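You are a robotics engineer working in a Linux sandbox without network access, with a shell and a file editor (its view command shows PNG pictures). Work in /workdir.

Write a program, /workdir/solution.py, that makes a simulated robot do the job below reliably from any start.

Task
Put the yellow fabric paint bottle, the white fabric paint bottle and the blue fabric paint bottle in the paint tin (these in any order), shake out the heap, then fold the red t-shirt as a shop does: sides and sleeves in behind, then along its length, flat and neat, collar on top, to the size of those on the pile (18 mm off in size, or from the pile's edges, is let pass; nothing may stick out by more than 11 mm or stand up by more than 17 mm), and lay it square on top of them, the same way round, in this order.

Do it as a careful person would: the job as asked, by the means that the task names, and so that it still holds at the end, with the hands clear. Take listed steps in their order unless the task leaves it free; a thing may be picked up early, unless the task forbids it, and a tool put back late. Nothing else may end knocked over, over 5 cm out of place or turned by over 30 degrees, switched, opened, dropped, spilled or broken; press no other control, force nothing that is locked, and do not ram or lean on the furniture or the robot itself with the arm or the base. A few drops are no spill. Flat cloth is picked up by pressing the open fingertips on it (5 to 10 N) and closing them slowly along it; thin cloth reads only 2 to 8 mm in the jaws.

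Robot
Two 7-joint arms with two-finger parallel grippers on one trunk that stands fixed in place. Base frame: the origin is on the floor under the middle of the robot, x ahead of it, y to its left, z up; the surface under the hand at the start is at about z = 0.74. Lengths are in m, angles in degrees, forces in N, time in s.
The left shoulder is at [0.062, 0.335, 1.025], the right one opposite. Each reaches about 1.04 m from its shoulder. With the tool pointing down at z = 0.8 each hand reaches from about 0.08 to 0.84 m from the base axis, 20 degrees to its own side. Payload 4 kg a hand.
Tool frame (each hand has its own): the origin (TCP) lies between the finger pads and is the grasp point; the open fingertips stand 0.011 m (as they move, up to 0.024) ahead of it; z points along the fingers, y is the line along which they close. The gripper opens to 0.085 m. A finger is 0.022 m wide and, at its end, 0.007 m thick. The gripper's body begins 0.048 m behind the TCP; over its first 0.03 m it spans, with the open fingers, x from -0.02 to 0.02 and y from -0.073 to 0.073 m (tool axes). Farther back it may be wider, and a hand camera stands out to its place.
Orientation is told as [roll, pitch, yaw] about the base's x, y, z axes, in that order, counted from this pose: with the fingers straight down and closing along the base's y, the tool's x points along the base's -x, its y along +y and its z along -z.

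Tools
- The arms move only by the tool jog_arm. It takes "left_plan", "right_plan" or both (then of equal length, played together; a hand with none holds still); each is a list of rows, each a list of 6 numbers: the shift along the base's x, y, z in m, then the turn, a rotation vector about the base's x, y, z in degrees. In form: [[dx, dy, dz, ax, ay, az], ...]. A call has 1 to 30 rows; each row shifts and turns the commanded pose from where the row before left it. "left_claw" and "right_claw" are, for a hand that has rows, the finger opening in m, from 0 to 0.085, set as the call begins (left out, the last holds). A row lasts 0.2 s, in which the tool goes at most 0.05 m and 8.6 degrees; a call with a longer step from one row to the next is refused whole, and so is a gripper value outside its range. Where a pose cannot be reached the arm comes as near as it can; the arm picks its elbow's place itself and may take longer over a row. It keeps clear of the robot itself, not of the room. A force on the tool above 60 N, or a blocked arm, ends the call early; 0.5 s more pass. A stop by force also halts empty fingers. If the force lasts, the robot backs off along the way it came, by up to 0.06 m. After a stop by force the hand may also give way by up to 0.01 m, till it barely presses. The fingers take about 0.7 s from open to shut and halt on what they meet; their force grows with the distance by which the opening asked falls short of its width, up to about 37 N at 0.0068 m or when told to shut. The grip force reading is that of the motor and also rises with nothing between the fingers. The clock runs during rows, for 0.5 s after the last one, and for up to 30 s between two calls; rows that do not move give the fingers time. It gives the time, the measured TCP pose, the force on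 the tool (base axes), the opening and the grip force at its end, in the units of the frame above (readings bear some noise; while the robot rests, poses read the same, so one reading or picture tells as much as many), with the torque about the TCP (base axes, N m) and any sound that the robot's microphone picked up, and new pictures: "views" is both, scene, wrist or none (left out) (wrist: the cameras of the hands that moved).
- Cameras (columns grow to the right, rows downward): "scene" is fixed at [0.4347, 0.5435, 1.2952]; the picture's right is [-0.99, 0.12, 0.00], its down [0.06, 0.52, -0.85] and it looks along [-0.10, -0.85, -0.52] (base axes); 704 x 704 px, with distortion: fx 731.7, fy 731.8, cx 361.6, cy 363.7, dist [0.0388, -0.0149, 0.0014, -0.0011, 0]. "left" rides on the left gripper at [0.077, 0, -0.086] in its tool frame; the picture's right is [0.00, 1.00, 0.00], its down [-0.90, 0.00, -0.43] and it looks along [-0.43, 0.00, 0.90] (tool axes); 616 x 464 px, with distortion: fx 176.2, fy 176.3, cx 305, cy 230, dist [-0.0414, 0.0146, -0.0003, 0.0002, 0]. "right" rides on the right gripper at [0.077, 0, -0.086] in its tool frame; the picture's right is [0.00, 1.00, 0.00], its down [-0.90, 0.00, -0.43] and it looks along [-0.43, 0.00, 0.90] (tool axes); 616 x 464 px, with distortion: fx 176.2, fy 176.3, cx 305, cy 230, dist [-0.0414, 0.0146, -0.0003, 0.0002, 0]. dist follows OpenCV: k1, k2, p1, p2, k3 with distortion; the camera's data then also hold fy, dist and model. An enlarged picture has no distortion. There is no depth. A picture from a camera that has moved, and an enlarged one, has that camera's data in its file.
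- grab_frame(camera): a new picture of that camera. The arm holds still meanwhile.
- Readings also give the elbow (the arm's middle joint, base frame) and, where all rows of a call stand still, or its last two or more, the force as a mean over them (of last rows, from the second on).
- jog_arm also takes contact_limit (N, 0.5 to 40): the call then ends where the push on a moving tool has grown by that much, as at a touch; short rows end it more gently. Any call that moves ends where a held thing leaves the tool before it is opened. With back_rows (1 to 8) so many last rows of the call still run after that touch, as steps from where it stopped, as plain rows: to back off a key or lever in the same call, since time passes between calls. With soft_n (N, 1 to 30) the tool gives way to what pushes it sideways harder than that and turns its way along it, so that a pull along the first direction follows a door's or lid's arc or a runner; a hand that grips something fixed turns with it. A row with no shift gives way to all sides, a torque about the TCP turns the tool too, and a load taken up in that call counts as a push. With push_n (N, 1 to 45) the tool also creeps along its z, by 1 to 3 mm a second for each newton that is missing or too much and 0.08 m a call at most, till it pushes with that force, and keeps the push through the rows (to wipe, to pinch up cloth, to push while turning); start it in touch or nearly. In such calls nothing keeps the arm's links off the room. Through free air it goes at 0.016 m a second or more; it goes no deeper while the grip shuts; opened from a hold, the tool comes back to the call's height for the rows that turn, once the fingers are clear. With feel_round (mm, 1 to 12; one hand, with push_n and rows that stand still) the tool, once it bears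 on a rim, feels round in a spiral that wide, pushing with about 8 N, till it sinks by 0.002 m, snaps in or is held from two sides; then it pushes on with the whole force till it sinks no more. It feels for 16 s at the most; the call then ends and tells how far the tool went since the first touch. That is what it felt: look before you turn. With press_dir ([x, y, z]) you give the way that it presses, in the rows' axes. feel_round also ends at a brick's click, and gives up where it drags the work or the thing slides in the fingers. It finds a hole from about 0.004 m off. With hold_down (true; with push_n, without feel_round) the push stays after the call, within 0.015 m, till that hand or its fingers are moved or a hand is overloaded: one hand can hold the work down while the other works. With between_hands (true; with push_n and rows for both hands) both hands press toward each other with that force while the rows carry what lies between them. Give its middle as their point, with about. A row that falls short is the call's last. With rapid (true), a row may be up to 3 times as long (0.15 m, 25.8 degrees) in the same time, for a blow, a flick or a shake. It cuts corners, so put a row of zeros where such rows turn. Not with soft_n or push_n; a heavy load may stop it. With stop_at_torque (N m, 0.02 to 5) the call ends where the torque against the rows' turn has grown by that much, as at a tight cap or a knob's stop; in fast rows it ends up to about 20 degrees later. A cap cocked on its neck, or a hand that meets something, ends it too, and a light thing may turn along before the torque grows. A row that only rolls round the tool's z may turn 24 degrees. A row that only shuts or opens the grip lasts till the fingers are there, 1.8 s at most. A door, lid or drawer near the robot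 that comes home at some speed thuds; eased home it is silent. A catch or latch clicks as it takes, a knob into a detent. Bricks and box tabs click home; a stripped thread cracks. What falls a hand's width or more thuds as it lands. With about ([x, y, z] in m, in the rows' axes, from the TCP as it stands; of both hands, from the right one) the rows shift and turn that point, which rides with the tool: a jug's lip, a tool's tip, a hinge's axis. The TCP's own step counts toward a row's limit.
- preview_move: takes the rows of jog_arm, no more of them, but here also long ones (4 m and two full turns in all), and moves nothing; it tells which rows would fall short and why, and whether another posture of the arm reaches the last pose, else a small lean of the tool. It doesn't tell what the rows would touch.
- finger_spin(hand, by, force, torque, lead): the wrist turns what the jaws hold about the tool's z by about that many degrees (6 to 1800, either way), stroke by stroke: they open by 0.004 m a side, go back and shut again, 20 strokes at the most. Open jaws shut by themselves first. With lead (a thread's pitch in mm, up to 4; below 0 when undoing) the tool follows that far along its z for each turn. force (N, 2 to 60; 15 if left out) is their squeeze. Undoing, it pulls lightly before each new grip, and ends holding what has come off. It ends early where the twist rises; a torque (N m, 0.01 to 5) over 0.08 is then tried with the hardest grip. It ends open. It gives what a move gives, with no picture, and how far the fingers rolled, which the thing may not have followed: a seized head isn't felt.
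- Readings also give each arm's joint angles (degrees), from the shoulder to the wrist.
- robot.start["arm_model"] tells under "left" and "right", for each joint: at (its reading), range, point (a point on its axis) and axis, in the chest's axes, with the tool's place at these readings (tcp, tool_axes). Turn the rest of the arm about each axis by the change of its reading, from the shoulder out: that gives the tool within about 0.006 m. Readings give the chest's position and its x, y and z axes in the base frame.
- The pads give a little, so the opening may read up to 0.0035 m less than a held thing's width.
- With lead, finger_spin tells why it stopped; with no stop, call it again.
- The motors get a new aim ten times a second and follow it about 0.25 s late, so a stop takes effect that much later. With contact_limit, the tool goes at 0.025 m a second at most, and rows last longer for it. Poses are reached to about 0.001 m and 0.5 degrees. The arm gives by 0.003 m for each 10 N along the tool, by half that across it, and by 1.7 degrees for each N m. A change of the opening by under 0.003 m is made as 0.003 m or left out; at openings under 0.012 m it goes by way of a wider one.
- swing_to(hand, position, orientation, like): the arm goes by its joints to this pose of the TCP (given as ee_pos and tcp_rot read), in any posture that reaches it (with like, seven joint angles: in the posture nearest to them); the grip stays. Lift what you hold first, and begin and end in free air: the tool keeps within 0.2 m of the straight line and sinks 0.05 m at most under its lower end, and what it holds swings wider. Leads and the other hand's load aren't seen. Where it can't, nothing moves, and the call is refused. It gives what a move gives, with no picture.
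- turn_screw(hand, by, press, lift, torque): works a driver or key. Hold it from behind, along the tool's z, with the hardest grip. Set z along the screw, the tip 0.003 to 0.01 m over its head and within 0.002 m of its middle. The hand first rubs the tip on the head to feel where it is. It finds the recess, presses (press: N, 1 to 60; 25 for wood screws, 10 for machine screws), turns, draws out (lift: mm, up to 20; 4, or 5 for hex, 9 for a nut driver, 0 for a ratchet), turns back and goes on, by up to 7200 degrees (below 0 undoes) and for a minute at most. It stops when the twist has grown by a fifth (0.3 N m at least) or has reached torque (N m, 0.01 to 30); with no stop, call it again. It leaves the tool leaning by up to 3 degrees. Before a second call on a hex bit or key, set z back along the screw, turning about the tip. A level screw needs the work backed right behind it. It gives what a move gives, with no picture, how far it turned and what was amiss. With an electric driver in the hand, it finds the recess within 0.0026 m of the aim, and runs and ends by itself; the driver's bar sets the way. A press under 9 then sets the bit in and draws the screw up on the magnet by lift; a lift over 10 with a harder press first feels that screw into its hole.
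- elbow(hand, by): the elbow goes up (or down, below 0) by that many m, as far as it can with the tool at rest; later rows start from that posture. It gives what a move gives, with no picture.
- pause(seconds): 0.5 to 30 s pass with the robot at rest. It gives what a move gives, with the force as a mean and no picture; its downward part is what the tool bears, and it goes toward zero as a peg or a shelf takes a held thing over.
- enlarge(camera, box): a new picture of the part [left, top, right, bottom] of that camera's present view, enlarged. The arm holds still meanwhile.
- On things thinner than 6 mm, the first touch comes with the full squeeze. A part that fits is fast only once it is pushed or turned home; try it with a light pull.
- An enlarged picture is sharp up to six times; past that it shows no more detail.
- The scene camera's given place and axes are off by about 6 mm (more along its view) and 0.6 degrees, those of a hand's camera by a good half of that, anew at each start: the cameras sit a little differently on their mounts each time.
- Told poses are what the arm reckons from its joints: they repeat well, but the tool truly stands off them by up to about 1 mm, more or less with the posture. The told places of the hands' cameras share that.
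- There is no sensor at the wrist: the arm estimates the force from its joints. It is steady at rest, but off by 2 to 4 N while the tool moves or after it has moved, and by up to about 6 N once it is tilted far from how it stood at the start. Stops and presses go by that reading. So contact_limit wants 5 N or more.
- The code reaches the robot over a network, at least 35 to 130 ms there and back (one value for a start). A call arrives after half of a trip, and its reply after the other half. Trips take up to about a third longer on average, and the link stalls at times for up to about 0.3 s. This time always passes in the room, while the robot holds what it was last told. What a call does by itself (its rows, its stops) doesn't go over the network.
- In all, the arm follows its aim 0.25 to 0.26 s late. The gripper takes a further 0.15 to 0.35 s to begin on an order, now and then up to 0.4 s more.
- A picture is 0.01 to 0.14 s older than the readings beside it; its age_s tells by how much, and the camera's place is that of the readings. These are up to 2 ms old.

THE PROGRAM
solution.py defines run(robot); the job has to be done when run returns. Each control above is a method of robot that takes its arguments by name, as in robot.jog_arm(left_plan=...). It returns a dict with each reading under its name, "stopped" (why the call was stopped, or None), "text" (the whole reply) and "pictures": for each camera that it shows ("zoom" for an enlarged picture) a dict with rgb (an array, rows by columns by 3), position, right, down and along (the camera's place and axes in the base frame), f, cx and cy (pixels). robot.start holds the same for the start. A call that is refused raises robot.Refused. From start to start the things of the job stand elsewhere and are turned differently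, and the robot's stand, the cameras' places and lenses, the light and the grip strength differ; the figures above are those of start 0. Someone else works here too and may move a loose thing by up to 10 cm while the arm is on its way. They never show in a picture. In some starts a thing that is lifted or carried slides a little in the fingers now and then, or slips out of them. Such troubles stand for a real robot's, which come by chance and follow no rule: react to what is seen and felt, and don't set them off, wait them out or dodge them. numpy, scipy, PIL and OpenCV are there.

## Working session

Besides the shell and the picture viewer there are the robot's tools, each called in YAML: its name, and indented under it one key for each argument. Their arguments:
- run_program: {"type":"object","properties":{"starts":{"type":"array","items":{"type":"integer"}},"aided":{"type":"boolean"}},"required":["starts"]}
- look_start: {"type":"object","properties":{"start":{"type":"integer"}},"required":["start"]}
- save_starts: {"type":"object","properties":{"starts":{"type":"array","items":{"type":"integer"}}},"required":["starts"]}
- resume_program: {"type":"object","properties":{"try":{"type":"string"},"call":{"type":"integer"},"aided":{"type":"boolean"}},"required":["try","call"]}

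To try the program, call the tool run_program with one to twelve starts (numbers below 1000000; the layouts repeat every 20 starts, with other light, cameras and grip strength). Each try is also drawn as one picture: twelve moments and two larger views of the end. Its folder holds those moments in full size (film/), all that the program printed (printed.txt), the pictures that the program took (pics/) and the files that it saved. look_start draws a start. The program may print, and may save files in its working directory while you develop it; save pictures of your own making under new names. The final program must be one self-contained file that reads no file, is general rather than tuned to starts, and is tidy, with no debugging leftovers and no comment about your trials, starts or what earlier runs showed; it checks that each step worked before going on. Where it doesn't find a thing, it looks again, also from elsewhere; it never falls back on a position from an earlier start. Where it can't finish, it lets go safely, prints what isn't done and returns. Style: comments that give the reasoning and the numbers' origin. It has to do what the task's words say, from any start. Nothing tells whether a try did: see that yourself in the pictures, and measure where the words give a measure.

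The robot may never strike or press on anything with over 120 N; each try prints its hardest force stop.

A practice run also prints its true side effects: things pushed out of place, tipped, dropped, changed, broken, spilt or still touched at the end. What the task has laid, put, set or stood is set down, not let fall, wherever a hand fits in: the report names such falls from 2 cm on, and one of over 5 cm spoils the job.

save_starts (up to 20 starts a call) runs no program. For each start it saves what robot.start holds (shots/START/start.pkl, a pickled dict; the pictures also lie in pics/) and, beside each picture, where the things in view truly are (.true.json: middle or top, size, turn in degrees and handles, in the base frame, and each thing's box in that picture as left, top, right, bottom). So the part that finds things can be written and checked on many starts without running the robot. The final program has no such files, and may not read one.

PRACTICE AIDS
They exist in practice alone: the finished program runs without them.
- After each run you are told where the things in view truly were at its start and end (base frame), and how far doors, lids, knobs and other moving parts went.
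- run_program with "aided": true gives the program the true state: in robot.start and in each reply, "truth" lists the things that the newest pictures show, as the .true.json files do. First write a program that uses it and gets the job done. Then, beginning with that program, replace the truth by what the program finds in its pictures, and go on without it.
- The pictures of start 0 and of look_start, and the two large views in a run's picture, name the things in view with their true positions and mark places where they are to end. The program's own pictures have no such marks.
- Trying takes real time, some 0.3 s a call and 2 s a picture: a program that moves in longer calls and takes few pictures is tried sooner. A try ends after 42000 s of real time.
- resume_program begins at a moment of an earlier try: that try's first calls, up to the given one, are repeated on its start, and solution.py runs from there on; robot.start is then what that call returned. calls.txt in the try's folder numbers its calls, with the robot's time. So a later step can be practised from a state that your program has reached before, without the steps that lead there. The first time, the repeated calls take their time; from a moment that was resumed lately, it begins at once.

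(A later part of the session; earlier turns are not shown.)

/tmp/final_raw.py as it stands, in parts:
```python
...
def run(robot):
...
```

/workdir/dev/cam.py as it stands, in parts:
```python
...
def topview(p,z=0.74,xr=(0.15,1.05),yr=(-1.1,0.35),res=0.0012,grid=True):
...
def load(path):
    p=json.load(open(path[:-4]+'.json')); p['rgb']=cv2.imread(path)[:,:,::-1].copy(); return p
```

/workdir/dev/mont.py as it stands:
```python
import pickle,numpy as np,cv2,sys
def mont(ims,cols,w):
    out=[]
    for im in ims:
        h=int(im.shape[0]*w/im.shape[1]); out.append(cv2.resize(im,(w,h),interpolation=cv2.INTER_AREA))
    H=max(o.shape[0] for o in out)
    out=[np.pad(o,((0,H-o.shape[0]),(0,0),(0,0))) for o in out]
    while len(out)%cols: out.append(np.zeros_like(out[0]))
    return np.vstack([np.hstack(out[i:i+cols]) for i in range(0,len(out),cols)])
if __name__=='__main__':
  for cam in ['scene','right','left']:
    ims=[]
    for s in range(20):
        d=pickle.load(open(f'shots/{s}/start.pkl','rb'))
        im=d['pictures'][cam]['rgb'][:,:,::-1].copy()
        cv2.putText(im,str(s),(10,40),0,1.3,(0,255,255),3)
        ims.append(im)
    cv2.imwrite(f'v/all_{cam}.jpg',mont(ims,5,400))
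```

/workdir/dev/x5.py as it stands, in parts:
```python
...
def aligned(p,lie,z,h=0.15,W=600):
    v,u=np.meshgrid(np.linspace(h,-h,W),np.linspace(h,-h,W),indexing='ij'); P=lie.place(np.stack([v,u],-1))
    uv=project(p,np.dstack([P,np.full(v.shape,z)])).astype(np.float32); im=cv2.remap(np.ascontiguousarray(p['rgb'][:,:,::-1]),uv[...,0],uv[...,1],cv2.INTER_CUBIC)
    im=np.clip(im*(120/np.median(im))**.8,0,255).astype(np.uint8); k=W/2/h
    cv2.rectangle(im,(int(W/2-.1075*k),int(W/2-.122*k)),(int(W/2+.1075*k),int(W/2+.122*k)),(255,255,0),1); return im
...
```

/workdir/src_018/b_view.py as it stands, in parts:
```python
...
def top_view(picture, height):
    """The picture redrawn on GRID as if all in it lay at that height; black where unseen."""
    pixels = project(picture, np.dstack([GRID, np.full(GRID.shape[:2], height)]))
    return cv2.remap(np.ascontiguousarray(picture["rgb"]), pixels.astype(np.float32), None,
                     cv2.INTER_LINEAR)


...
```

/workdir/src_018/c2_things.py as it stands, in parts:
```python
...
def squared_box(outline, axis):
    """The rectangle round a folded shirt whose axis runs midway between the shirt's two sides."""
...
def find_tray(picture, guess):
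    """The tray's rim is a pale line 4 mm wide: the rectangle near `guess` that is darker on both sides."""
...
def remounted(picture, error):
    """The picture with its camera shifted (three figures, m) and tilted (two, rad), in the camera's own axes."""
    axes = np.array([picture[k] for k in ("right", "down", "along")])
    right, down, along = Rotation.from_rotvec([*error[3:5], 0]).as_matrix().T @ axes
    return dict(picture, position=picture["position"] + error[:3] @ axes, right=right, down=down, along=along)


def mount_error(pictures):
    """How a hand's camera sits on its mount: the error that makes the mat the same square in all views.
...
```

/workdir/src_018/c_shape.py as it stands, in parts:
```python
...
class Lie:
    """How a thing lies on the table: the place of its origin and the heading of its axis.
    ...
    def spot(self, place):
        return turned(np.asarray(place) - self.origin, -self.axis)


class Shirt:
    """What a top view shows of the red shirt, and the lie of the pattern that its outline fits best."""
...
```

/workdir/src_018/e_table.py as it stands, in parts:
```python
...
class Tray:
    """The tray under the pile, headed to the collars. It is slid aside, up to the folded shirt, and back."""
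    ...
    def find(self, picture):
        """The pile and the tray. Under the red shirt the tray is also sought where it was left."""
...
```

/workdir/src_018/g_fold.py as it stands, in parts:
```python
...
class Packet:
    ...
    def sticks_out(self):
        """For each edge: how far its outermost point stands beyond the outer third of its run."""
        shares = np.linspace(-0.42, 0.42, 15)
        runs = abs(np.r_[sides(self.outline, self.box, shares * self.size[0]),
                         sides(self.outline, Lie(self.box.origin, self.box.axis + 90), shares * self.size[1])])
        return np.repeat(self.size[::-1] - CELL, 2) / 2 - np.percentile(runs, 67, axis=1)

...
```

View /workdir/runs/018_start100/film.png

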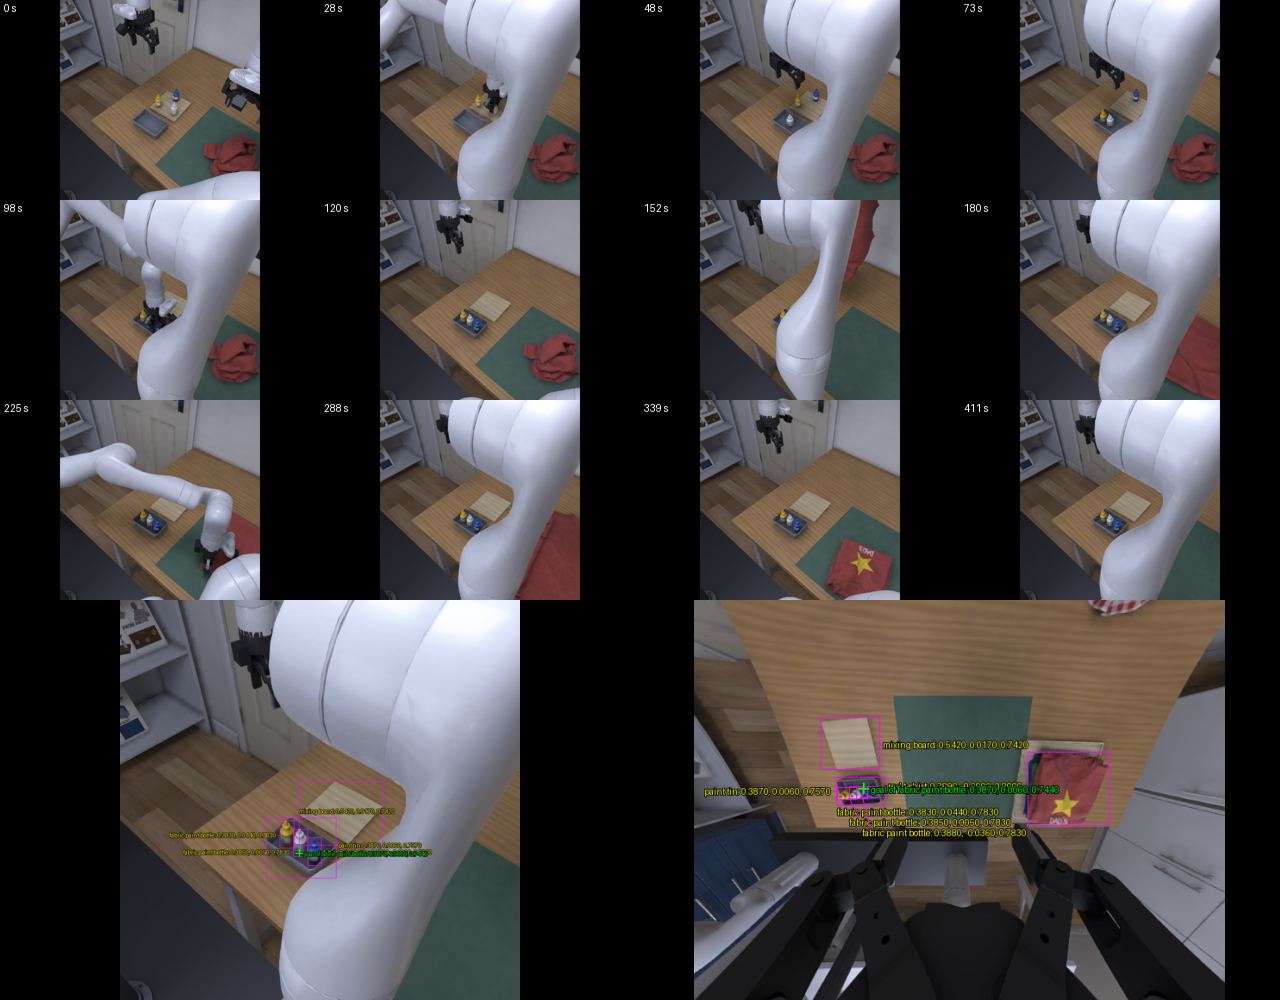

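```bash
cd /workdir; for d in runs/018_*; do echo "$d $(stat -c %y $d/pics/000_scene.png | cut -c12-19) $(stat -c %y $(ls $d/pics/*_zoom.png | tail -1) | cut -c12-19) $(stat -c %y $d/film.png | cut -c12-19)"; done; nproc; uptime; cat dev/x5.py; cat dev/x6.py; python3 - <<'EOF'
import glob,json,numpy as np
for f in sorted(glob.glob('/workdir/runs/018_start100/pics/*_zoom.json')):
    p=json.load(open(f)); print(f[-13:-10],np.round(p['position'],3),np.round(p['along'],2),round(p['f']))
EOF
```

```text
runs/018_start100 00:00:00 00:00:00 00:00:00
runs/018_start102 00:00:00 00:00:00 00:00:00
runs/018_start105 00:00:00 00:00:00 00:00:00
runs/018_start107 00:00:00 00:00:00 00:00:00
runs/018_start111 00:00:00 00:00:00 00:00:00
runs/018_start116 00:00:00 00:00:00 00:00:00
2
 07:58:39 up 1 day, 14:00,  0 users,  load average: 0.00, 0.00, 0.00
import sys,re,glob,ast; sys.path[:0]=['/workdir','/workdir/dev']
from cam import *; from mont import mont; from tags import tags; import solution as so
def aligned(p,lie,z,h=0.15,W=600):
    v,u=np.meshgrid(np.linspace(h,-h,W),np.linspace(h,-h,W),indexing='ij'); P=lie.place(np.stack([v,u],-1))
    uv=project(p,np.dstack([P,np.full(v.shape,z)])).astype(np.float32); im=cv2.remap(np.ascontiguousarray(p['rgb'][:,:,::-1]),uv[...,0],uv[...,1],cv2.INTER_CUBIC)
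    im=np.clip(im*(120/np.median(im))**.8,0,255).astype(np.uint8); k=W/2/h
    cv2.rectangle(im,(int(W/2-.1075*k),int(W/2-.122*k)),(int(W/2+.1075*k),int(W/2+.122*k)),(255,255,0),1); return im
if __name__=='__main__':
    ims=[]; W=int(sys.argv[2])
    for r in sys.argv[3:]:
        d='/workdir/runs/'+r; L=open(d+'/log.txt').read(); mt=np.array(re.search(r'mount \[(.*)\]',L)[1].split(),float); T=tags(d); pile=None; done=False; row=[]
        for t in T:
            p=so.remounted(load(t[1]),mt)
            if t[0]=='pile' and not done: pp=p; pile=so.Tray(None).find(p)[0]
            if t[0]=='PACKET' and not row:
                b=so.squared_box(so.Shirt(so.top_view(p,0.757)).outline,15)[0]; row=[aligned(p,so.Lie(b.origin,b.axis+180),0.757,W=W)]
            if t[0]=='LAID' and not done:
                done=True; row=[aligned(pp,pile,0.782,W=W)]+row+[aligned(p,pile,0.803,W=W)]
        if len(row)==3: cv2.putText(row[0],r,(5,15),0,.5,(0,255,255),1); ims+=row
    cv2.imwrite(sys.argv[1],mont(ims,3 if W>400 else 6,W),[1,88])
import sys,re; sys.path[:0]=['/workdir','/workdir/dev']
from cam import *; from mont import mont; from tags import tags; import solution as so; from x5 import aligned
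ims=[]
for r in sys.argv[1:]:
    d='/workdir/runs/'+r; mt=np.array(re.search(r'mount \[(.*)\]',open(d+'/log.txt').read())[1].split(),float); T=tags(d)
    p0=so.remounted(load([t for t in T if t[0]=='pile'][0][1]),mt); pile,tray=so.Tray(None).find(p0)
    g=so.largest_patch(so.opened(so.closed(so.is_green(so.top_view(p0,0.782)),1),2))[1]
    print(r,'green',so.squared_box(g,pile.axis)[1].round(3),tray.spot(pile.origin).round(3),round(pile.axis-tray.axis,1))
    ims.append(aligned(p0,tray,0.782,h=0.18,W=450))
    for t in T:
        if t[0]=='STEREO-home':
            for f in(t[3],t[1]):
                p=so.remounted(load(f),mt); s=so.Shirt(so.top_view(p,0.802)); b,size=so.squared_box(s.outline,pile.axis); tr=so.find_tray(p,b) or tray
                print('  home',size.round(3),tr.spot(b.origin).round(3),round(b.axis-tr.axis,1))
            ims.append(aligned(p,tr,0.802,h=0.18,W=450))
cv2.imwrite('/workdir/v/a.jpg',mont(ims[::2]+ims[1::2],len(ims)//2,450),[1,90])
006 [ 4.59e-01 -1.00e-03  1.11e+00] [-0.43  0.   -0.9 ] 231
008 [ 0.506 -0.028  0.976] [-0.03  0.43 -0.9 ] 289
011 [ 0.517 -0.104  0.956] [-0.03  0.43 -0.9 ] 448
018 [ 0.389 -0.07   0.974] [-0.03  0.43 -0.9 ] 252
021 [ 4.60e-01 -1.00e-03  1.11e+00] [-0.43 -0.   -0.9 ] 232
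031 [ 4.59e-01 -1.00e-03  1.11e+00] [-0.42 -0.   -0.91] 233
033 [ 0.46  -0.     1.109] [-0.43 -0.   -0.9 ] 228
035 [0.496 0.06  0.975] [-0.03  0.43 -0.9 ] 286
038 [ 0.506 -0.015  0.956] [-0.03  0.43 -0.9 ] 447
045 [ 0.387 -0.03   0.975] [-0.03  0.43 -0.9 ] 208
054 [4.590e-01 1.000e-03 1.109e+00] [-0.43 -0.01 -0.9 ] 227
056 [ 4.60e-01 -1.00e-03  1.11e+00] [-0.43 -0.   -0.9 ] 230
058 [0.583 0.022 0.975] [-0.03  0.43 -0.9 ] 289
061 [ 0.594 -0.054  0.955] [-0.03  0.43 -0.9 ] 447
068 [ 0.393 -0.109  0.975] [-0.02  0.43 -0.9 ] 295
071 [ 4.600e-01 -1.000e-03  1.109e+00] [-0.43 -0.   -0.9 ] 226
081 [ 0.46 -0.    1.11] [-0.43 -0.   -0.9 ] 233
084 [ 0.439 -0.701  1.191] [-0.43 -0.   -0.9 ] 282
094 [ 0.389 -0.862  1.193] [-0.42 -0.02 -0.91] 289
098 [ 0.478 -0.406  1.261] [ 0.04  0.43 -0.9 ] 280
100 [ 0.478 -0.254  1.262] [ 0.04 -0.42 -0.91] 275
103 [ 0.548 -0.33   1.267] [-0.35 -0.   -0.94] 294
105 [ 0.546 -0.331  1.267] [-0.35 -0.   -0.94] 283
114 [ 0.639 -0.073  1.106] [-0.16  0.08 -0.98] 248
127 [ 0.546 -0.33   1.269] [-0.35 -0.   -0.94] 284
136 [ 0.639 -0.074  1.105] [-0.16  0.08 -0.98] 249
147 [ 0.546 -0.33   1.268] [-0.35 -0.   -0.94] 284
159 [ 0.547 -0.33   1.269] [-0.35 -0.   -0.94] 283
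170 [ 0.548 -0.332  1.266] [-0.36  0.   -0.93] 277
181 [ 0.547 -0.33   1.267] [-0.35 -0.   -0.94] 279
189 [ 0.547 -0.331  1.267] [-0.35 -0.   -0.94] 280
199 [ 0.548 -0.33   1.268] [-0.35 -0.   -0.94] 283
205 [ 0.476 -0.512  0.968] [ 0.04  0.67 -0.74] 337
211 [ 0.412 -0.35   1.191] [-0.43  0.   -0.9 ] 394
214 [ 0.385 -0.861  1.191] [-0.42 -0.02 -0.91] 286
224 [ 0.697 -0.27   1.19 ] [-0.43  0.   -0.9 ] 277
226 [ 0.4   -0.351  1.191] [-0.43 -0.   -0.9 ] 394
236 [ 0.699 -0.265  1.19 ] [-0.43 -0.01 -0.9 ] 392
239 [ 0.694 -0.27   1.191] [-0.43  0.   -0.9 ] 278
248 [ 0.397 -0.676  1.19 ] [-0.42  0.   -0.91] 283
251 [ 4.61e-01 -1.00e-03  1.11e+00] [-0.43  0.   -0.9 ] 231
253 [ 4.60e-01 -1.00e-03  1.11e+00] [-0.43  0.   -0.9 ] 230
255 [ 4.61e-01 -1.00e-03  1.11e+00] [-0.43 -0.   -0.9 ] 224
```

```bash
cd /workdir; cat > dev/y1.py <<'EOF'
"""y1.py out W run... : measures of the laid shirt from a final build's own pictures (no log)"""
import sys,re,glob; sys.path[:0]=['/workdir','/workdir/dev']
from cam import *; from mont import mont; import solution as so; from x5 import aligned
class P(so.Packet):
    def __init__(s,p,axis,z):
        s.shirt=so.Shirt(so.top_view(p,z)); s.outline=s.shirt.outline; s.box,s.size=so.squared_box(s.outline,axis)
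def parts(r):
    Z=sorted(glob.glob('/workdir/runs/'+r+'/pics/*_zoom.png')); J=[json.load(open(f[:-4]+'.json')) for f in Z]
    z=np.array([j['position'][2] for j in J]); f=np.array([j['f'] for j in J]); x=np.array([j['position'][0] for j in J])
    c=int(np.argmax(z>1.24)); mt=so.mount_error([load(q) for q in Z[c:c+3]])
    top=[k for k in range(len(Z)) if abs(z[k]-1.19)<0.015]; tray=[k for k in top if f[k]<335]; pk=[k for k in top if f[k]>=335]
    laid=[k for k in pk if x[k]>0.58]
    L=lambda k:so.remounted(load(Z[k]),mt)
    return dict(first=L(tray[0]),dock=L(max(k for k in tray if k<laid[-1])),mat=L(max(k for k in pk if k<laid[-1])),laid=L(laid[-1]),
                after=L(min(k for k in tray if k>laid[-1])),home=L(tray[-1]),mt=mt,n=(len(pk),len(laid)))
if __name__=='__main__':
    ims=[]; W=int(sys.argv[2])
    for r in sys.argv[3:]:
        q=parts(r); T=so.Tray(None); p0,t0=T.find(q['first']); pile,tr=T.find(q['dock'])
        m=P(q['mat'],15,0.755); print(r,'packet looks',q['n'],'mat',m.size.round(3),m.sticks_out().round(3))
        for z in(0.802,0.807):
            l=P(q['laid'],pile.axis,z); sp=pile.spot(l.outline)
            print('   laid z',z,l.size.round(3),'stick',l.sticks_out().round(3),'off',pile.spot(l.box.origin).round(3),round(l.box.axis-pile.axis,1),'edges',(np.r_[-sp.min(0),sp.max(0)]-np.tile(so.PILE_SIZE/2,2)).round(3))
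        h=P(q['home'],p0.axis,0.805); th=so.find_tray(q['home'],h.box) or t0
        print('   home',h.size.round(3),'stick',h.sticks_out().round(3),'in tray',th.spot(h.box.origin).round(3),round(h.box.axis-th.axis,1),'| green in tray',t0.spot(p0.origin).round(3),round(p0.axis-t0.axis,1),'| tray moved',(th.origin-t0.origin).round(3),round(th.axis-t0.axis,1))
        row=[aligned(q['dock'],pile,0.782,W=W),aligned(q['mat'],so.Lie(m.box.origin,m.box.axis+180),0.757,W=W),aligned(q['laid'],pile,0.803,W=W)]
        cv2.putText(row[0],r,(5,15),0,.5,(0,255,255),1); ims+=row
    cv2.imwrite(sys.argv[1],mont(ims,3 if W>400 else 6,W),[1,88])
EOF
python3 dev/y1.py v/a.jpg 330 018_start100 018_start102 018_start105 018_start107 018_start111 018_start116
```

```text
018_start100 packet looks (3, 1) mat [0.234 0.209] [0.001 0.001 0.003 0.001]
   laid z 0.802 [0.236 0.213] stick [0.001 0.001 0.002 0.003] off [ 0.002 -0.009] -4.6 edges [-0.003  0.013  0.003 -0.008]
   laid z 0.807 [0.232 0.211] stick [0.001 0.001 0.002 0.002] off [ 0.001 -0.009] -4.7 edges [-0.005  0.012  0.001 -0.009]
   home [0.232 0.211] stick [0.001 0.001 0.001 0.002] in tray [-0.003 -0.011] -3.4 | green in tray [-0.002 -0.003] 0.6 | tray moved [-0.001 -0.002] 0.6
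018_start102 packet looks (3, 1) mat [0.239 0.219] [0.001 0.004 0.008 0.002]
   laid z 0.802 [0.241 0.215] stick [0.001 0.001 0.001 0.004] off [-0.002 -0.005] -1.7 edges [ 0.     0.005 -0.002 -0.004]
   laid z 0.807 [0.238 0.212] stick [0.001 0.001 0.001 0.005] off [-0.002 -0.005] -1.8 edges [-0.002  0.004 -0.003 -0.006]
   home [0.24  0.213] stick [0.    0.001 0.001 0.004] in tray [-0.006 -0.008] -0.6 | green in tray [-0.002 -0.002] 0.8 | tray moved [0.002 0.004] 0.3
018_start105 packet looks (3, 1) mat [0.232 0.21 ] [0.001 0.001 0.002 0.001]
   laid z 0.802 [0.243 0.215] stick [0.001 0.002 0.003 0.001] off [ 0.001 -0.001] 1.0 edges [-0.001 -0.     0.    -0.   ]
   laid z 0.807 [0.24  0.212] stick [0.001 0.002 0.003 0.002] off [ 0.001 -0.001] 1.0 edges [-0.003 -0.002 -0.001 -0.002]
   home [0.24  0.211] stick [0.001 0.001 0.002 0.001] in tray [-0.004 -0.002] 1.8 | green in tray [-0.004 -0.002] 1.3 | tray moved [0.    0.004] -0.4
018_start107 packet looks (3, 1) mat [0.243 0.206] [0.004 0.002 0.009 0.001]
   laid z 0.802 [0.247 0.21 ] stick [0.001 0.002 0.001 0.005] off [-0.002  0.002] -0.7 edges [ 0.002 -0.005 -0.003 -0.002]
   laid z 0.807 [0.245 0.207] stick [0.001 0.002 0.001 0.006] off [-0.002  0.002] -0.7 edges [ 0.001 -0.007 -0.004 -0.003]
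   home [0.245 0.208] stick [0.002 0.002 0.001 0.005] in tray [-0.007 -0.001] 0.6 | green in tray [-0.004 -0.003] 1.1 | tray moved [0.004 0.   ] 0.6
018_start111 packet looks (3, 1) mat [0.239 0.213] [0.002 0.003 0.004 0.   ]
   laid z 0.802 [0.241 0.209] stick [0.001 0.003 0.001 0.006] off [-0.006 -0.008] -3.9 edges [ 0.005  0.007 -0.008 -0.009]
   laid z 0.807 [0.238 0.206] stick [0.    0.003 0.001 0.005] off [-0.007 -0.008] -3.8 edges [ 0.003  0.006 -0.008 -0.01 ]
   home [0.241 0.205] stick [0.001 0.002 0.001 0.007] in tray [-0.011 -0.011] -2.9 | green in tray [-0.003 -0.002] 1.1 | tray moved [0.001 0.007] 0.3
018_start116 packet looks (3, 1) mat [0.24  0.216] [0.008 0.001 0.005 0.003]
   laid z 0.802 [0.245 0.223] stick [0.004 0.004 0.002 0.003] off [0.005 0.004] 1.6 edges [-0.004  0.002  0.006  0.008]
   laid z 0.807 [0.241 0.22 ] stick [0.004 0.004 0.002 0.003] off [0.005 0.004] 1.8 edges [-0.005  0.     0.004  0.007]
   home [0.239 0.218] stick [0.003 0.003 0.002 0.001] in tray [0.001 0.002] 3.4 | green in tray [-0.003 -0.002] 1.1 | tray moved [0.002 0.003] -0.8
```

View /workdir/v/a.jpg

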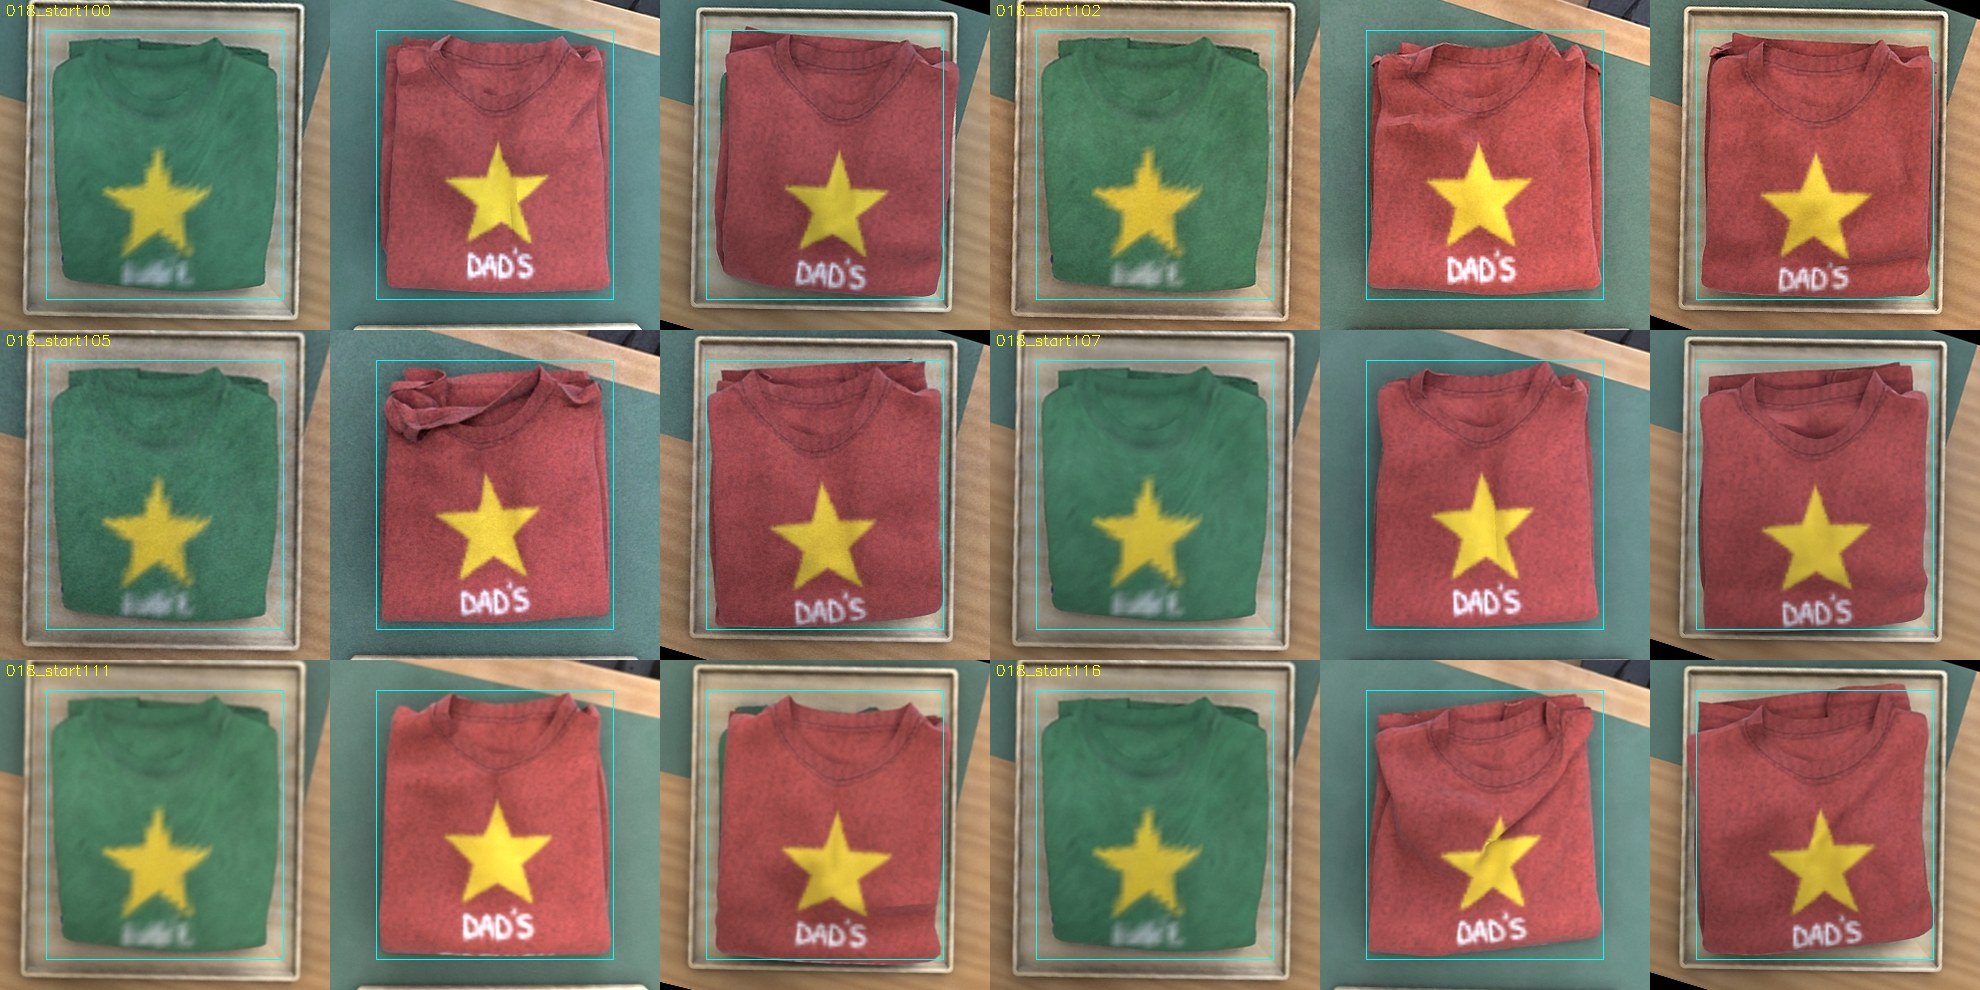

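```bash
cd /workdir; cat > dev/y2.py <<'EOF'
"""y2.py out run : the zoom pictures of the bottle stage"""
import sys,glob; sys.path[:0]=['/workdir','/workdir/dev']
from cam import *; from mont import mont
ims=[]
for f in sorted(glob.glob('/workdir/runs/'+sys.argv[2]+'/pics/*_zoom.png')):
    p=load(f)
    if p['position'][2]>1.15: break
    im=topview(p,0.77,(0.25,0.69),(-0.22,0.22),0.44/300,False); cv2.putText(im,f[-12:-9],(5,20),0,0.6,(0,255,255),2); ims.append(im)
cv2.imwrite(sys.argv[1],mont(ims,6,300),[1,88])
EOF
python3 dev/y2.py v/b.jpg 018_start111
cat > dev/y3.py <<'EOF'
"""y3.py out run... : each survey of the shirt"""
import sys,glob; sys.path[:0]=['/workdir','/workdir/dev']
from cam import *; from mont import mont
ims=[];W=200
for r in sys.argv[2:]:
    row=[]
    for f in sorted(glob.glob('/workdir/runs/'+r+'/pics/*_zoom.png')):
        p=load(f)
        if p['position'][2]>1.24 and p['position'][0]>0.52:
            im=topview(p,0.745,(0.2,0.86),(-0.71,-0.05),0.66/W,False); cv2.putText(im,r[9:]+' '+f[-12:-9],(5,15),0,0.5,(0,255,255),1); row.append(im)
    row=row[1:]; ims+=row+[np.zeros((W,W,3),np.uint8)]*(-len(row)%10)
cv2.imwrite(sys.argv[1],mont(ims,10,W),[1,88])
EOF
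python3 dev/y3.py v/c.jpg 018_start100 018_start102 018_start105 018_start107 018_start111 018_start116; grep -h "STEREO" runs/01[3-7]*/log.txt | grep -o "STEREO [a-z]*\|top_z': [0-9.]*" | paste - - | sort | uniq -c | head -30; python3 dev/hm.py v/a.jpg 'STEREO-home' 017_start83 017_start89 017_start92 017_start94 017_start97
```

```text
      1 STEREO flat	top_z': 0.764
      1 STEREO flat	top_z': 0.767
      1 STEREO flat	top_z': 0.769
      1 STEREO flat	top_z': 0.777
      3 STEREO home	STEREO home
      1 STEREO home	top_z': 0.769
      1 STEREO home	top_z': 0.773
      1 STEREO home	top_z': 0.776
      1 STEREO home	top_z': 0.786
      1 STEREO home	top_z': 0.789
      1 STEREO home	top_z': 0.805
      1 STEREO home	top_z': 0.819
      3 STEREO home	top_z': 0.821
      1 STEREO home	top_z': 0.822
      2 STEREO home	top_z': 0.825
      1 STEREO home	top_z': 0.826
      1 STEREO home	top_z': 0.838
      1 STEREO laid	top_z': 0.818
      1 STEREO laid	top_z': 0.819
      3 STEREO laid	top_z': 0.821
      1 STEREO laid	top_z': 0.822
      1 STEREO laid	top_z': 0.825
      2 STEREO laid	top_z': 0.826
      1 STEREO packet	top_z': 0.775
      1 STEREO packet	top_z': 0.777
      1 STEREO packet	top_z': 0.778
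      1 STEREO packet	top_z': 0.78
      1 STEREO packet	top_z': 0.783
      2 STEREO packet	top_z': 0.784
      1 STEREO packet	top_z': 0.787
017_start83 STEREO-home [12. 23. 27. 30. 33. 36.] None
017_start89 STEREO-home [ 9. 18. 22. 25. 29. 34.] None
017_start92 STEREO-home [14. 23. 26. 29. 31. 36.] None
017_start94 STEREO-home [ 6. 17. 20. 22. 26. 40.] None
017_start97 STEREO-home [ 5. 15. 20. 23. 25. 31.] None
```

View /workdir/v/b.jpg

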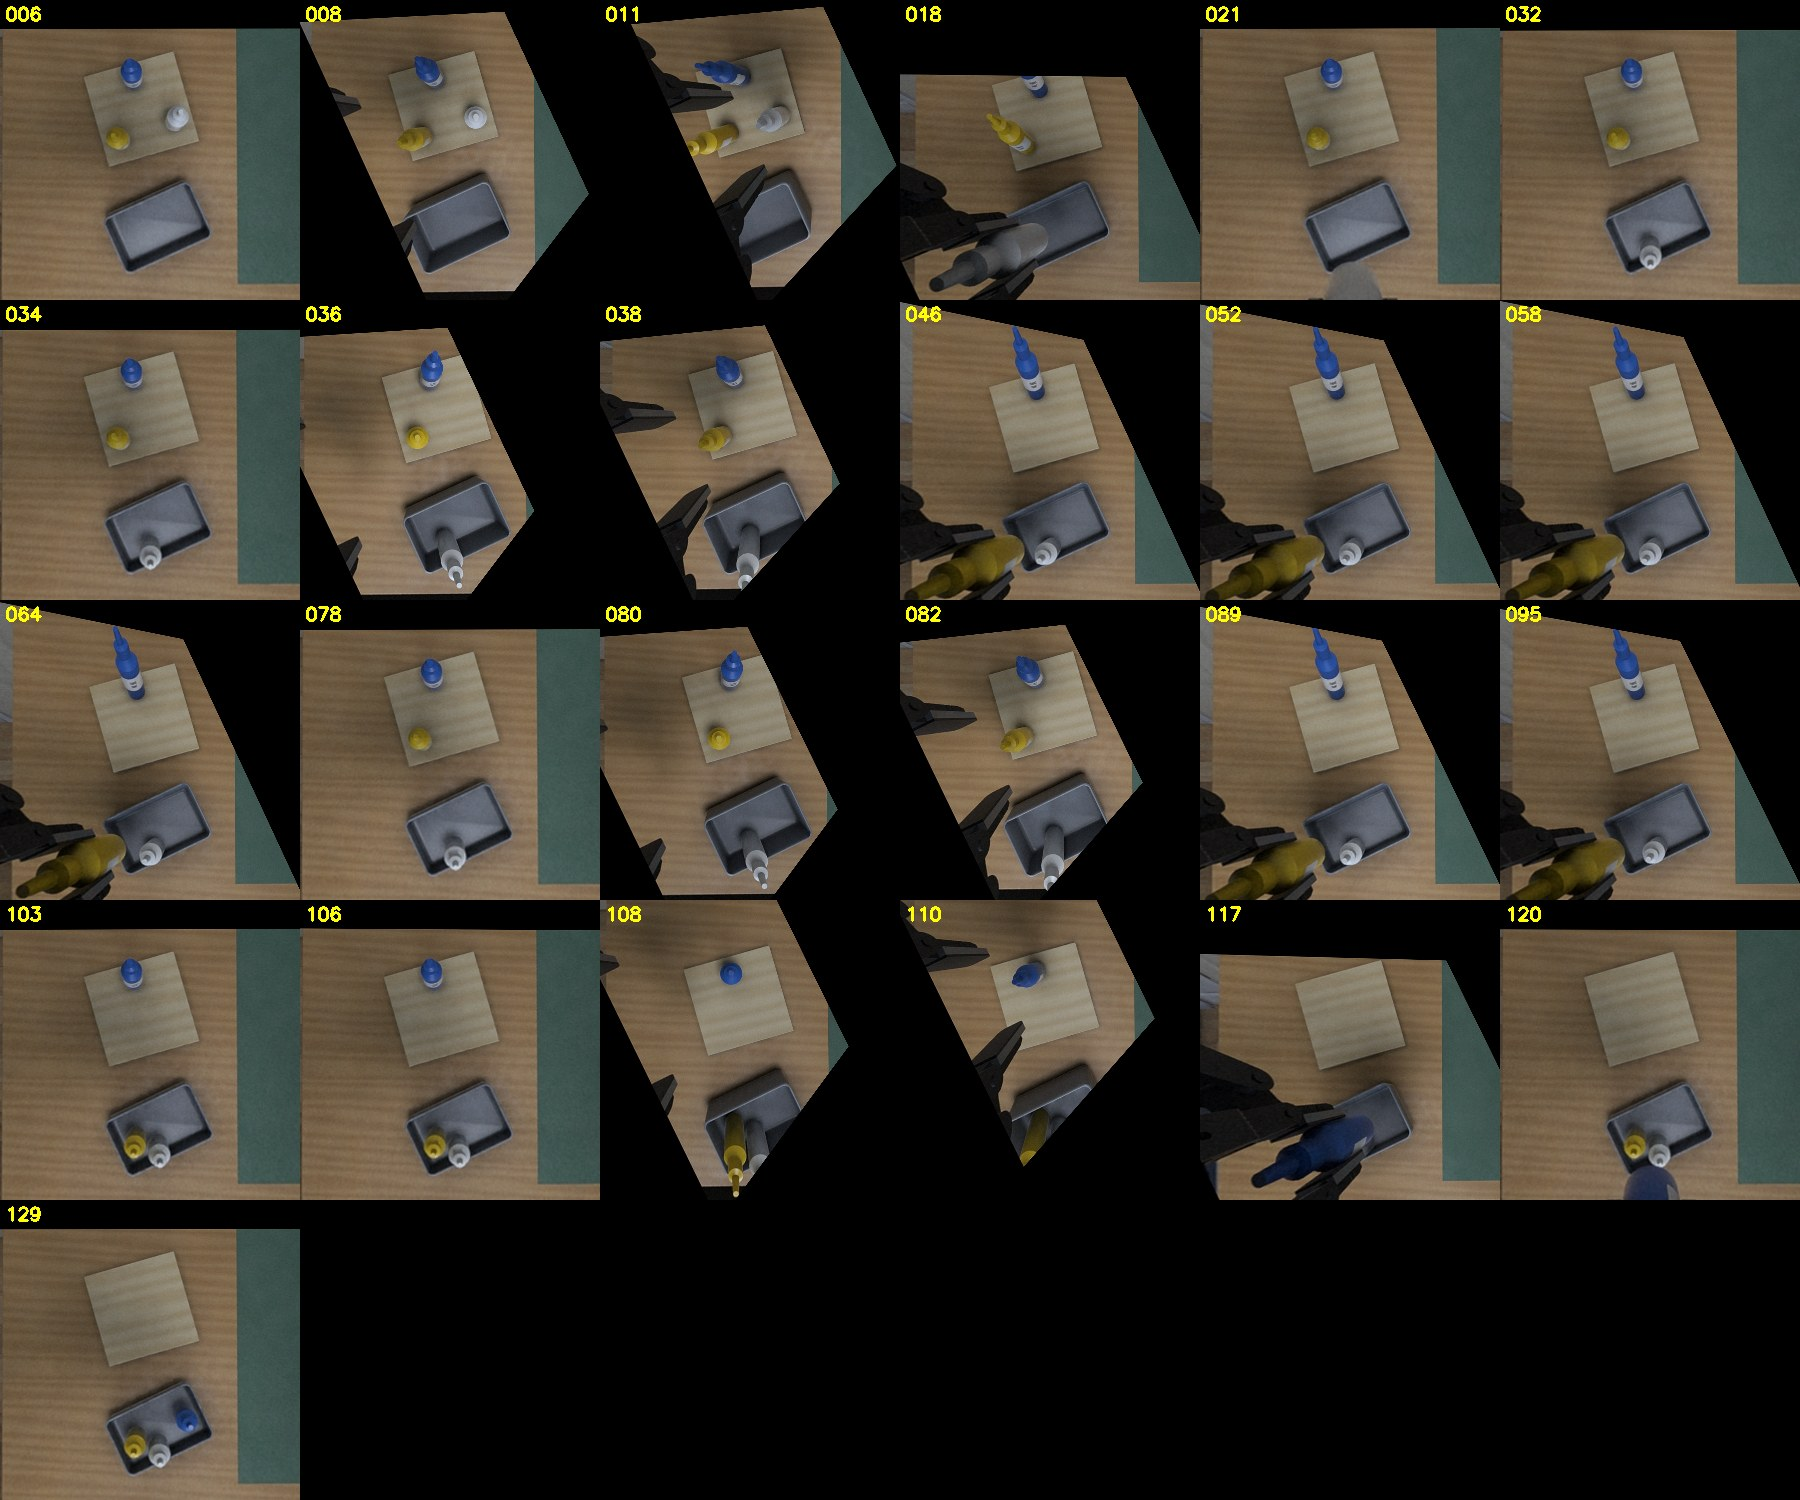

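View /workdir/v/c.jpg

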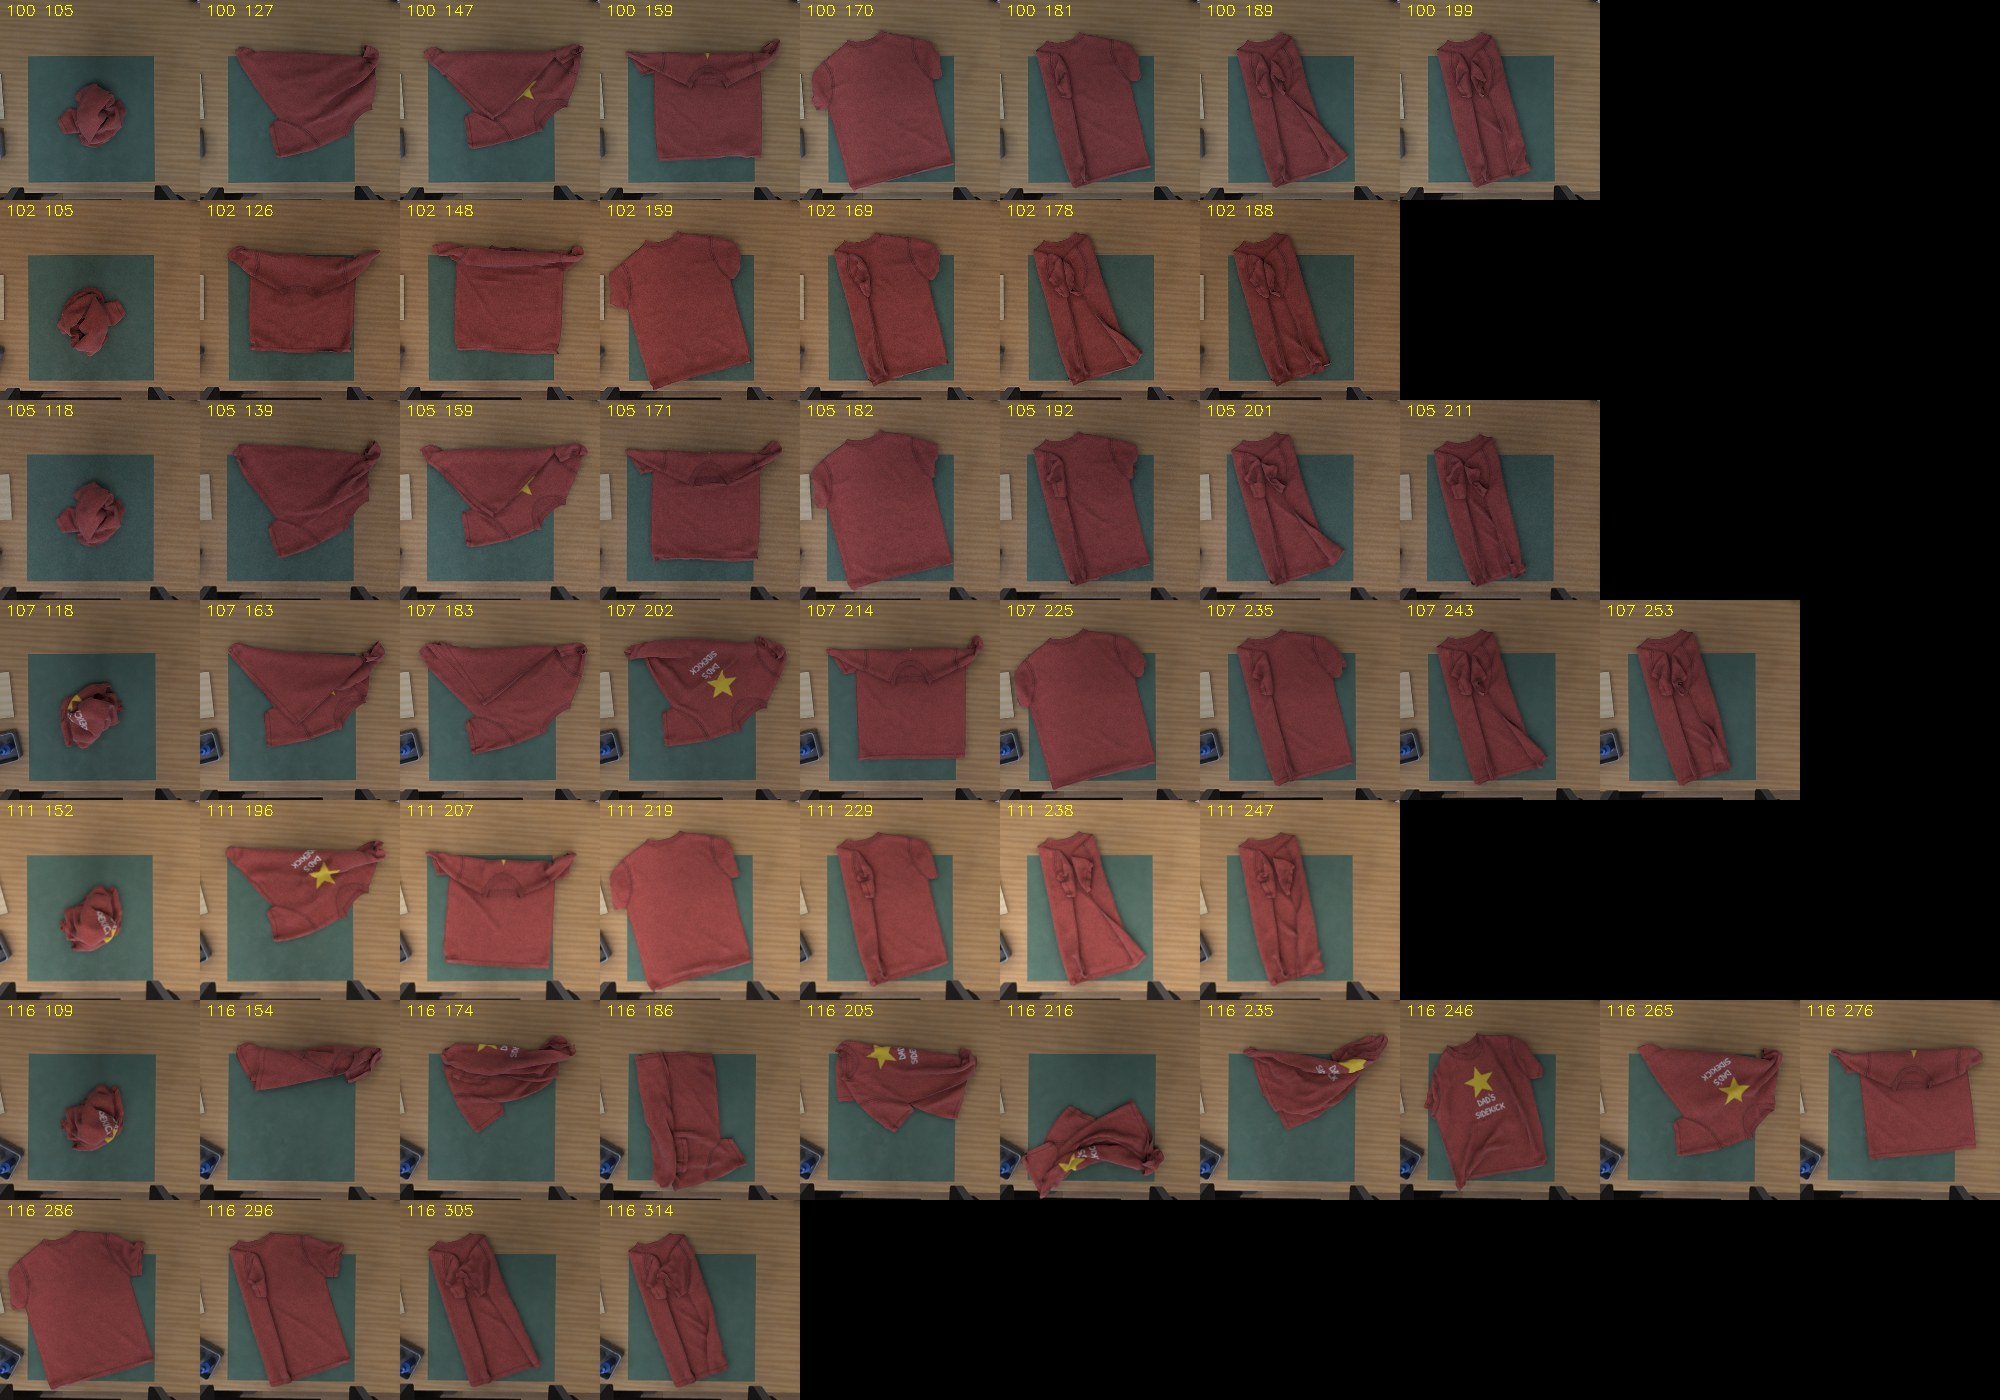

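```bash
cd /workdir; sed -n 7,62p runs/018_start111/calls.txt | tr '\n' ';'; echo; sed -n 7,24p runs/018_start100/calls.txt | tr '\n' ';'; ls runs/018_start111/film; python3 - <<'EOF'
import sys; sys.path[:0]=['/workdir/dev']
import cv2,numpy as np,glob
from mont import mont
d='/workdir/runs/018_start111/'
F=[d+'pics/%03d_zoom.png'%k for k in(18,21,32,46,117,120)]+sorted(glob.glob(d+'film/*.png'))[1:3]
ims=[]
for f in F:
    im=cv2.imread(f); h,w=im.shape[:2]; s=max(h,w); c=np.zeros((s,s,3),np.uint8); c[:h,:w]=im; c=cv2.resize(c,(480,480)); cv2.putText(c,f[-12:],(5,20),0,.6,(0,255,255),2); ims.append(c)
cv2.imwrite('/workdir/v/a.jpg',mont(ims,4,480))
EOF
```

```text
7 22.2 s jog_arm;8 22.2 s enlarge;9 23.0 s jog_arm;10 26.8 s jog_arm;11 28.3 s jog_arm;12 29.7 s jog_arm;13 31.6 s jog_arm;14 31.7 s enlarge;15 34.1 s jog_arm;16 34.2 s enlarge;17 38.9 s jog_arm;18 40.0 s jog_arm;19 42.7 s jog_arm;20 43.9 s jog_arm;21 45.2 s jog_arm;22 46.4 s jog_arm;23 51.0 s jog_arm;24 51.0 s enlarge;25 52.1 s jog_arm;26 52.2 s enlarge;27 54.6 s jog_arm;28 54.7 s enlarge;29 55.9 s jog_arm;30 55.9 s enlarge;31 56.7 s jog_arm;32 60.5 s jog_arm;33 62.1 s jog_arm;34 63.6 s jog_arm;35 65.3 s jog_arm;36 65.4 s enlarge;37 66.6 s jog_arm;38 68.1 s jog_arm;39 69.5 s jog_arm;40 70.4 s jog_arm;41 70.5 s enlarge;42 71.7 s jog_arm;43 73.2 s jog_arm;44 74.6 s jog_arm;45 75.5 s jog_arm;46 75.6 s enlarge;47 76.8 s jog_arm;48 78.4 s jog_arm;49 79.7 s jog_arm;50 80.7 s jog_arm;51 80.7 s enlarge;52 81.9 s jog_arm;53 83.6 s jog_arm;54 84.9 s jog_arm;55 86.7 s jog_arm;56 87.8 s jog_arm;57 90.1 s jog_arm;58 91.4 s jog_arm;59 92.4 s jog_arm;60 93.6 s jog_arm;61 96.0 s jog_arm;62 96.0 s enlarge;
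7 22.4 s jog_arm;8 22.5 s enlarge;9 23.3 s jog_arm;10 27.1 s jog_arm;11 28.4 s jog_arm;12 30.3 s jog_arm;13 32.1 s jog_arm;14 32.1 s enlarge;15 35.2 s jog_arm;16 35.2 s enlarge;17 38.2 s jog_arm;18 39.4 s jog_arm;19 41.8 s jog_arm;20 42.9 s jog_arm;21 43.9 s jog_arm;22 45.2 s jog_arm;23 48.1 s jog_arm;24 48.2 s enlarge;00_0s.png
01_28s.png
02_51s.png
03_73s.png
04_96s.png
05_124s.png
06_157s.png
07_198s.png
08_252s.png
09_318s.png
10_396s.png
11_467s.png
```

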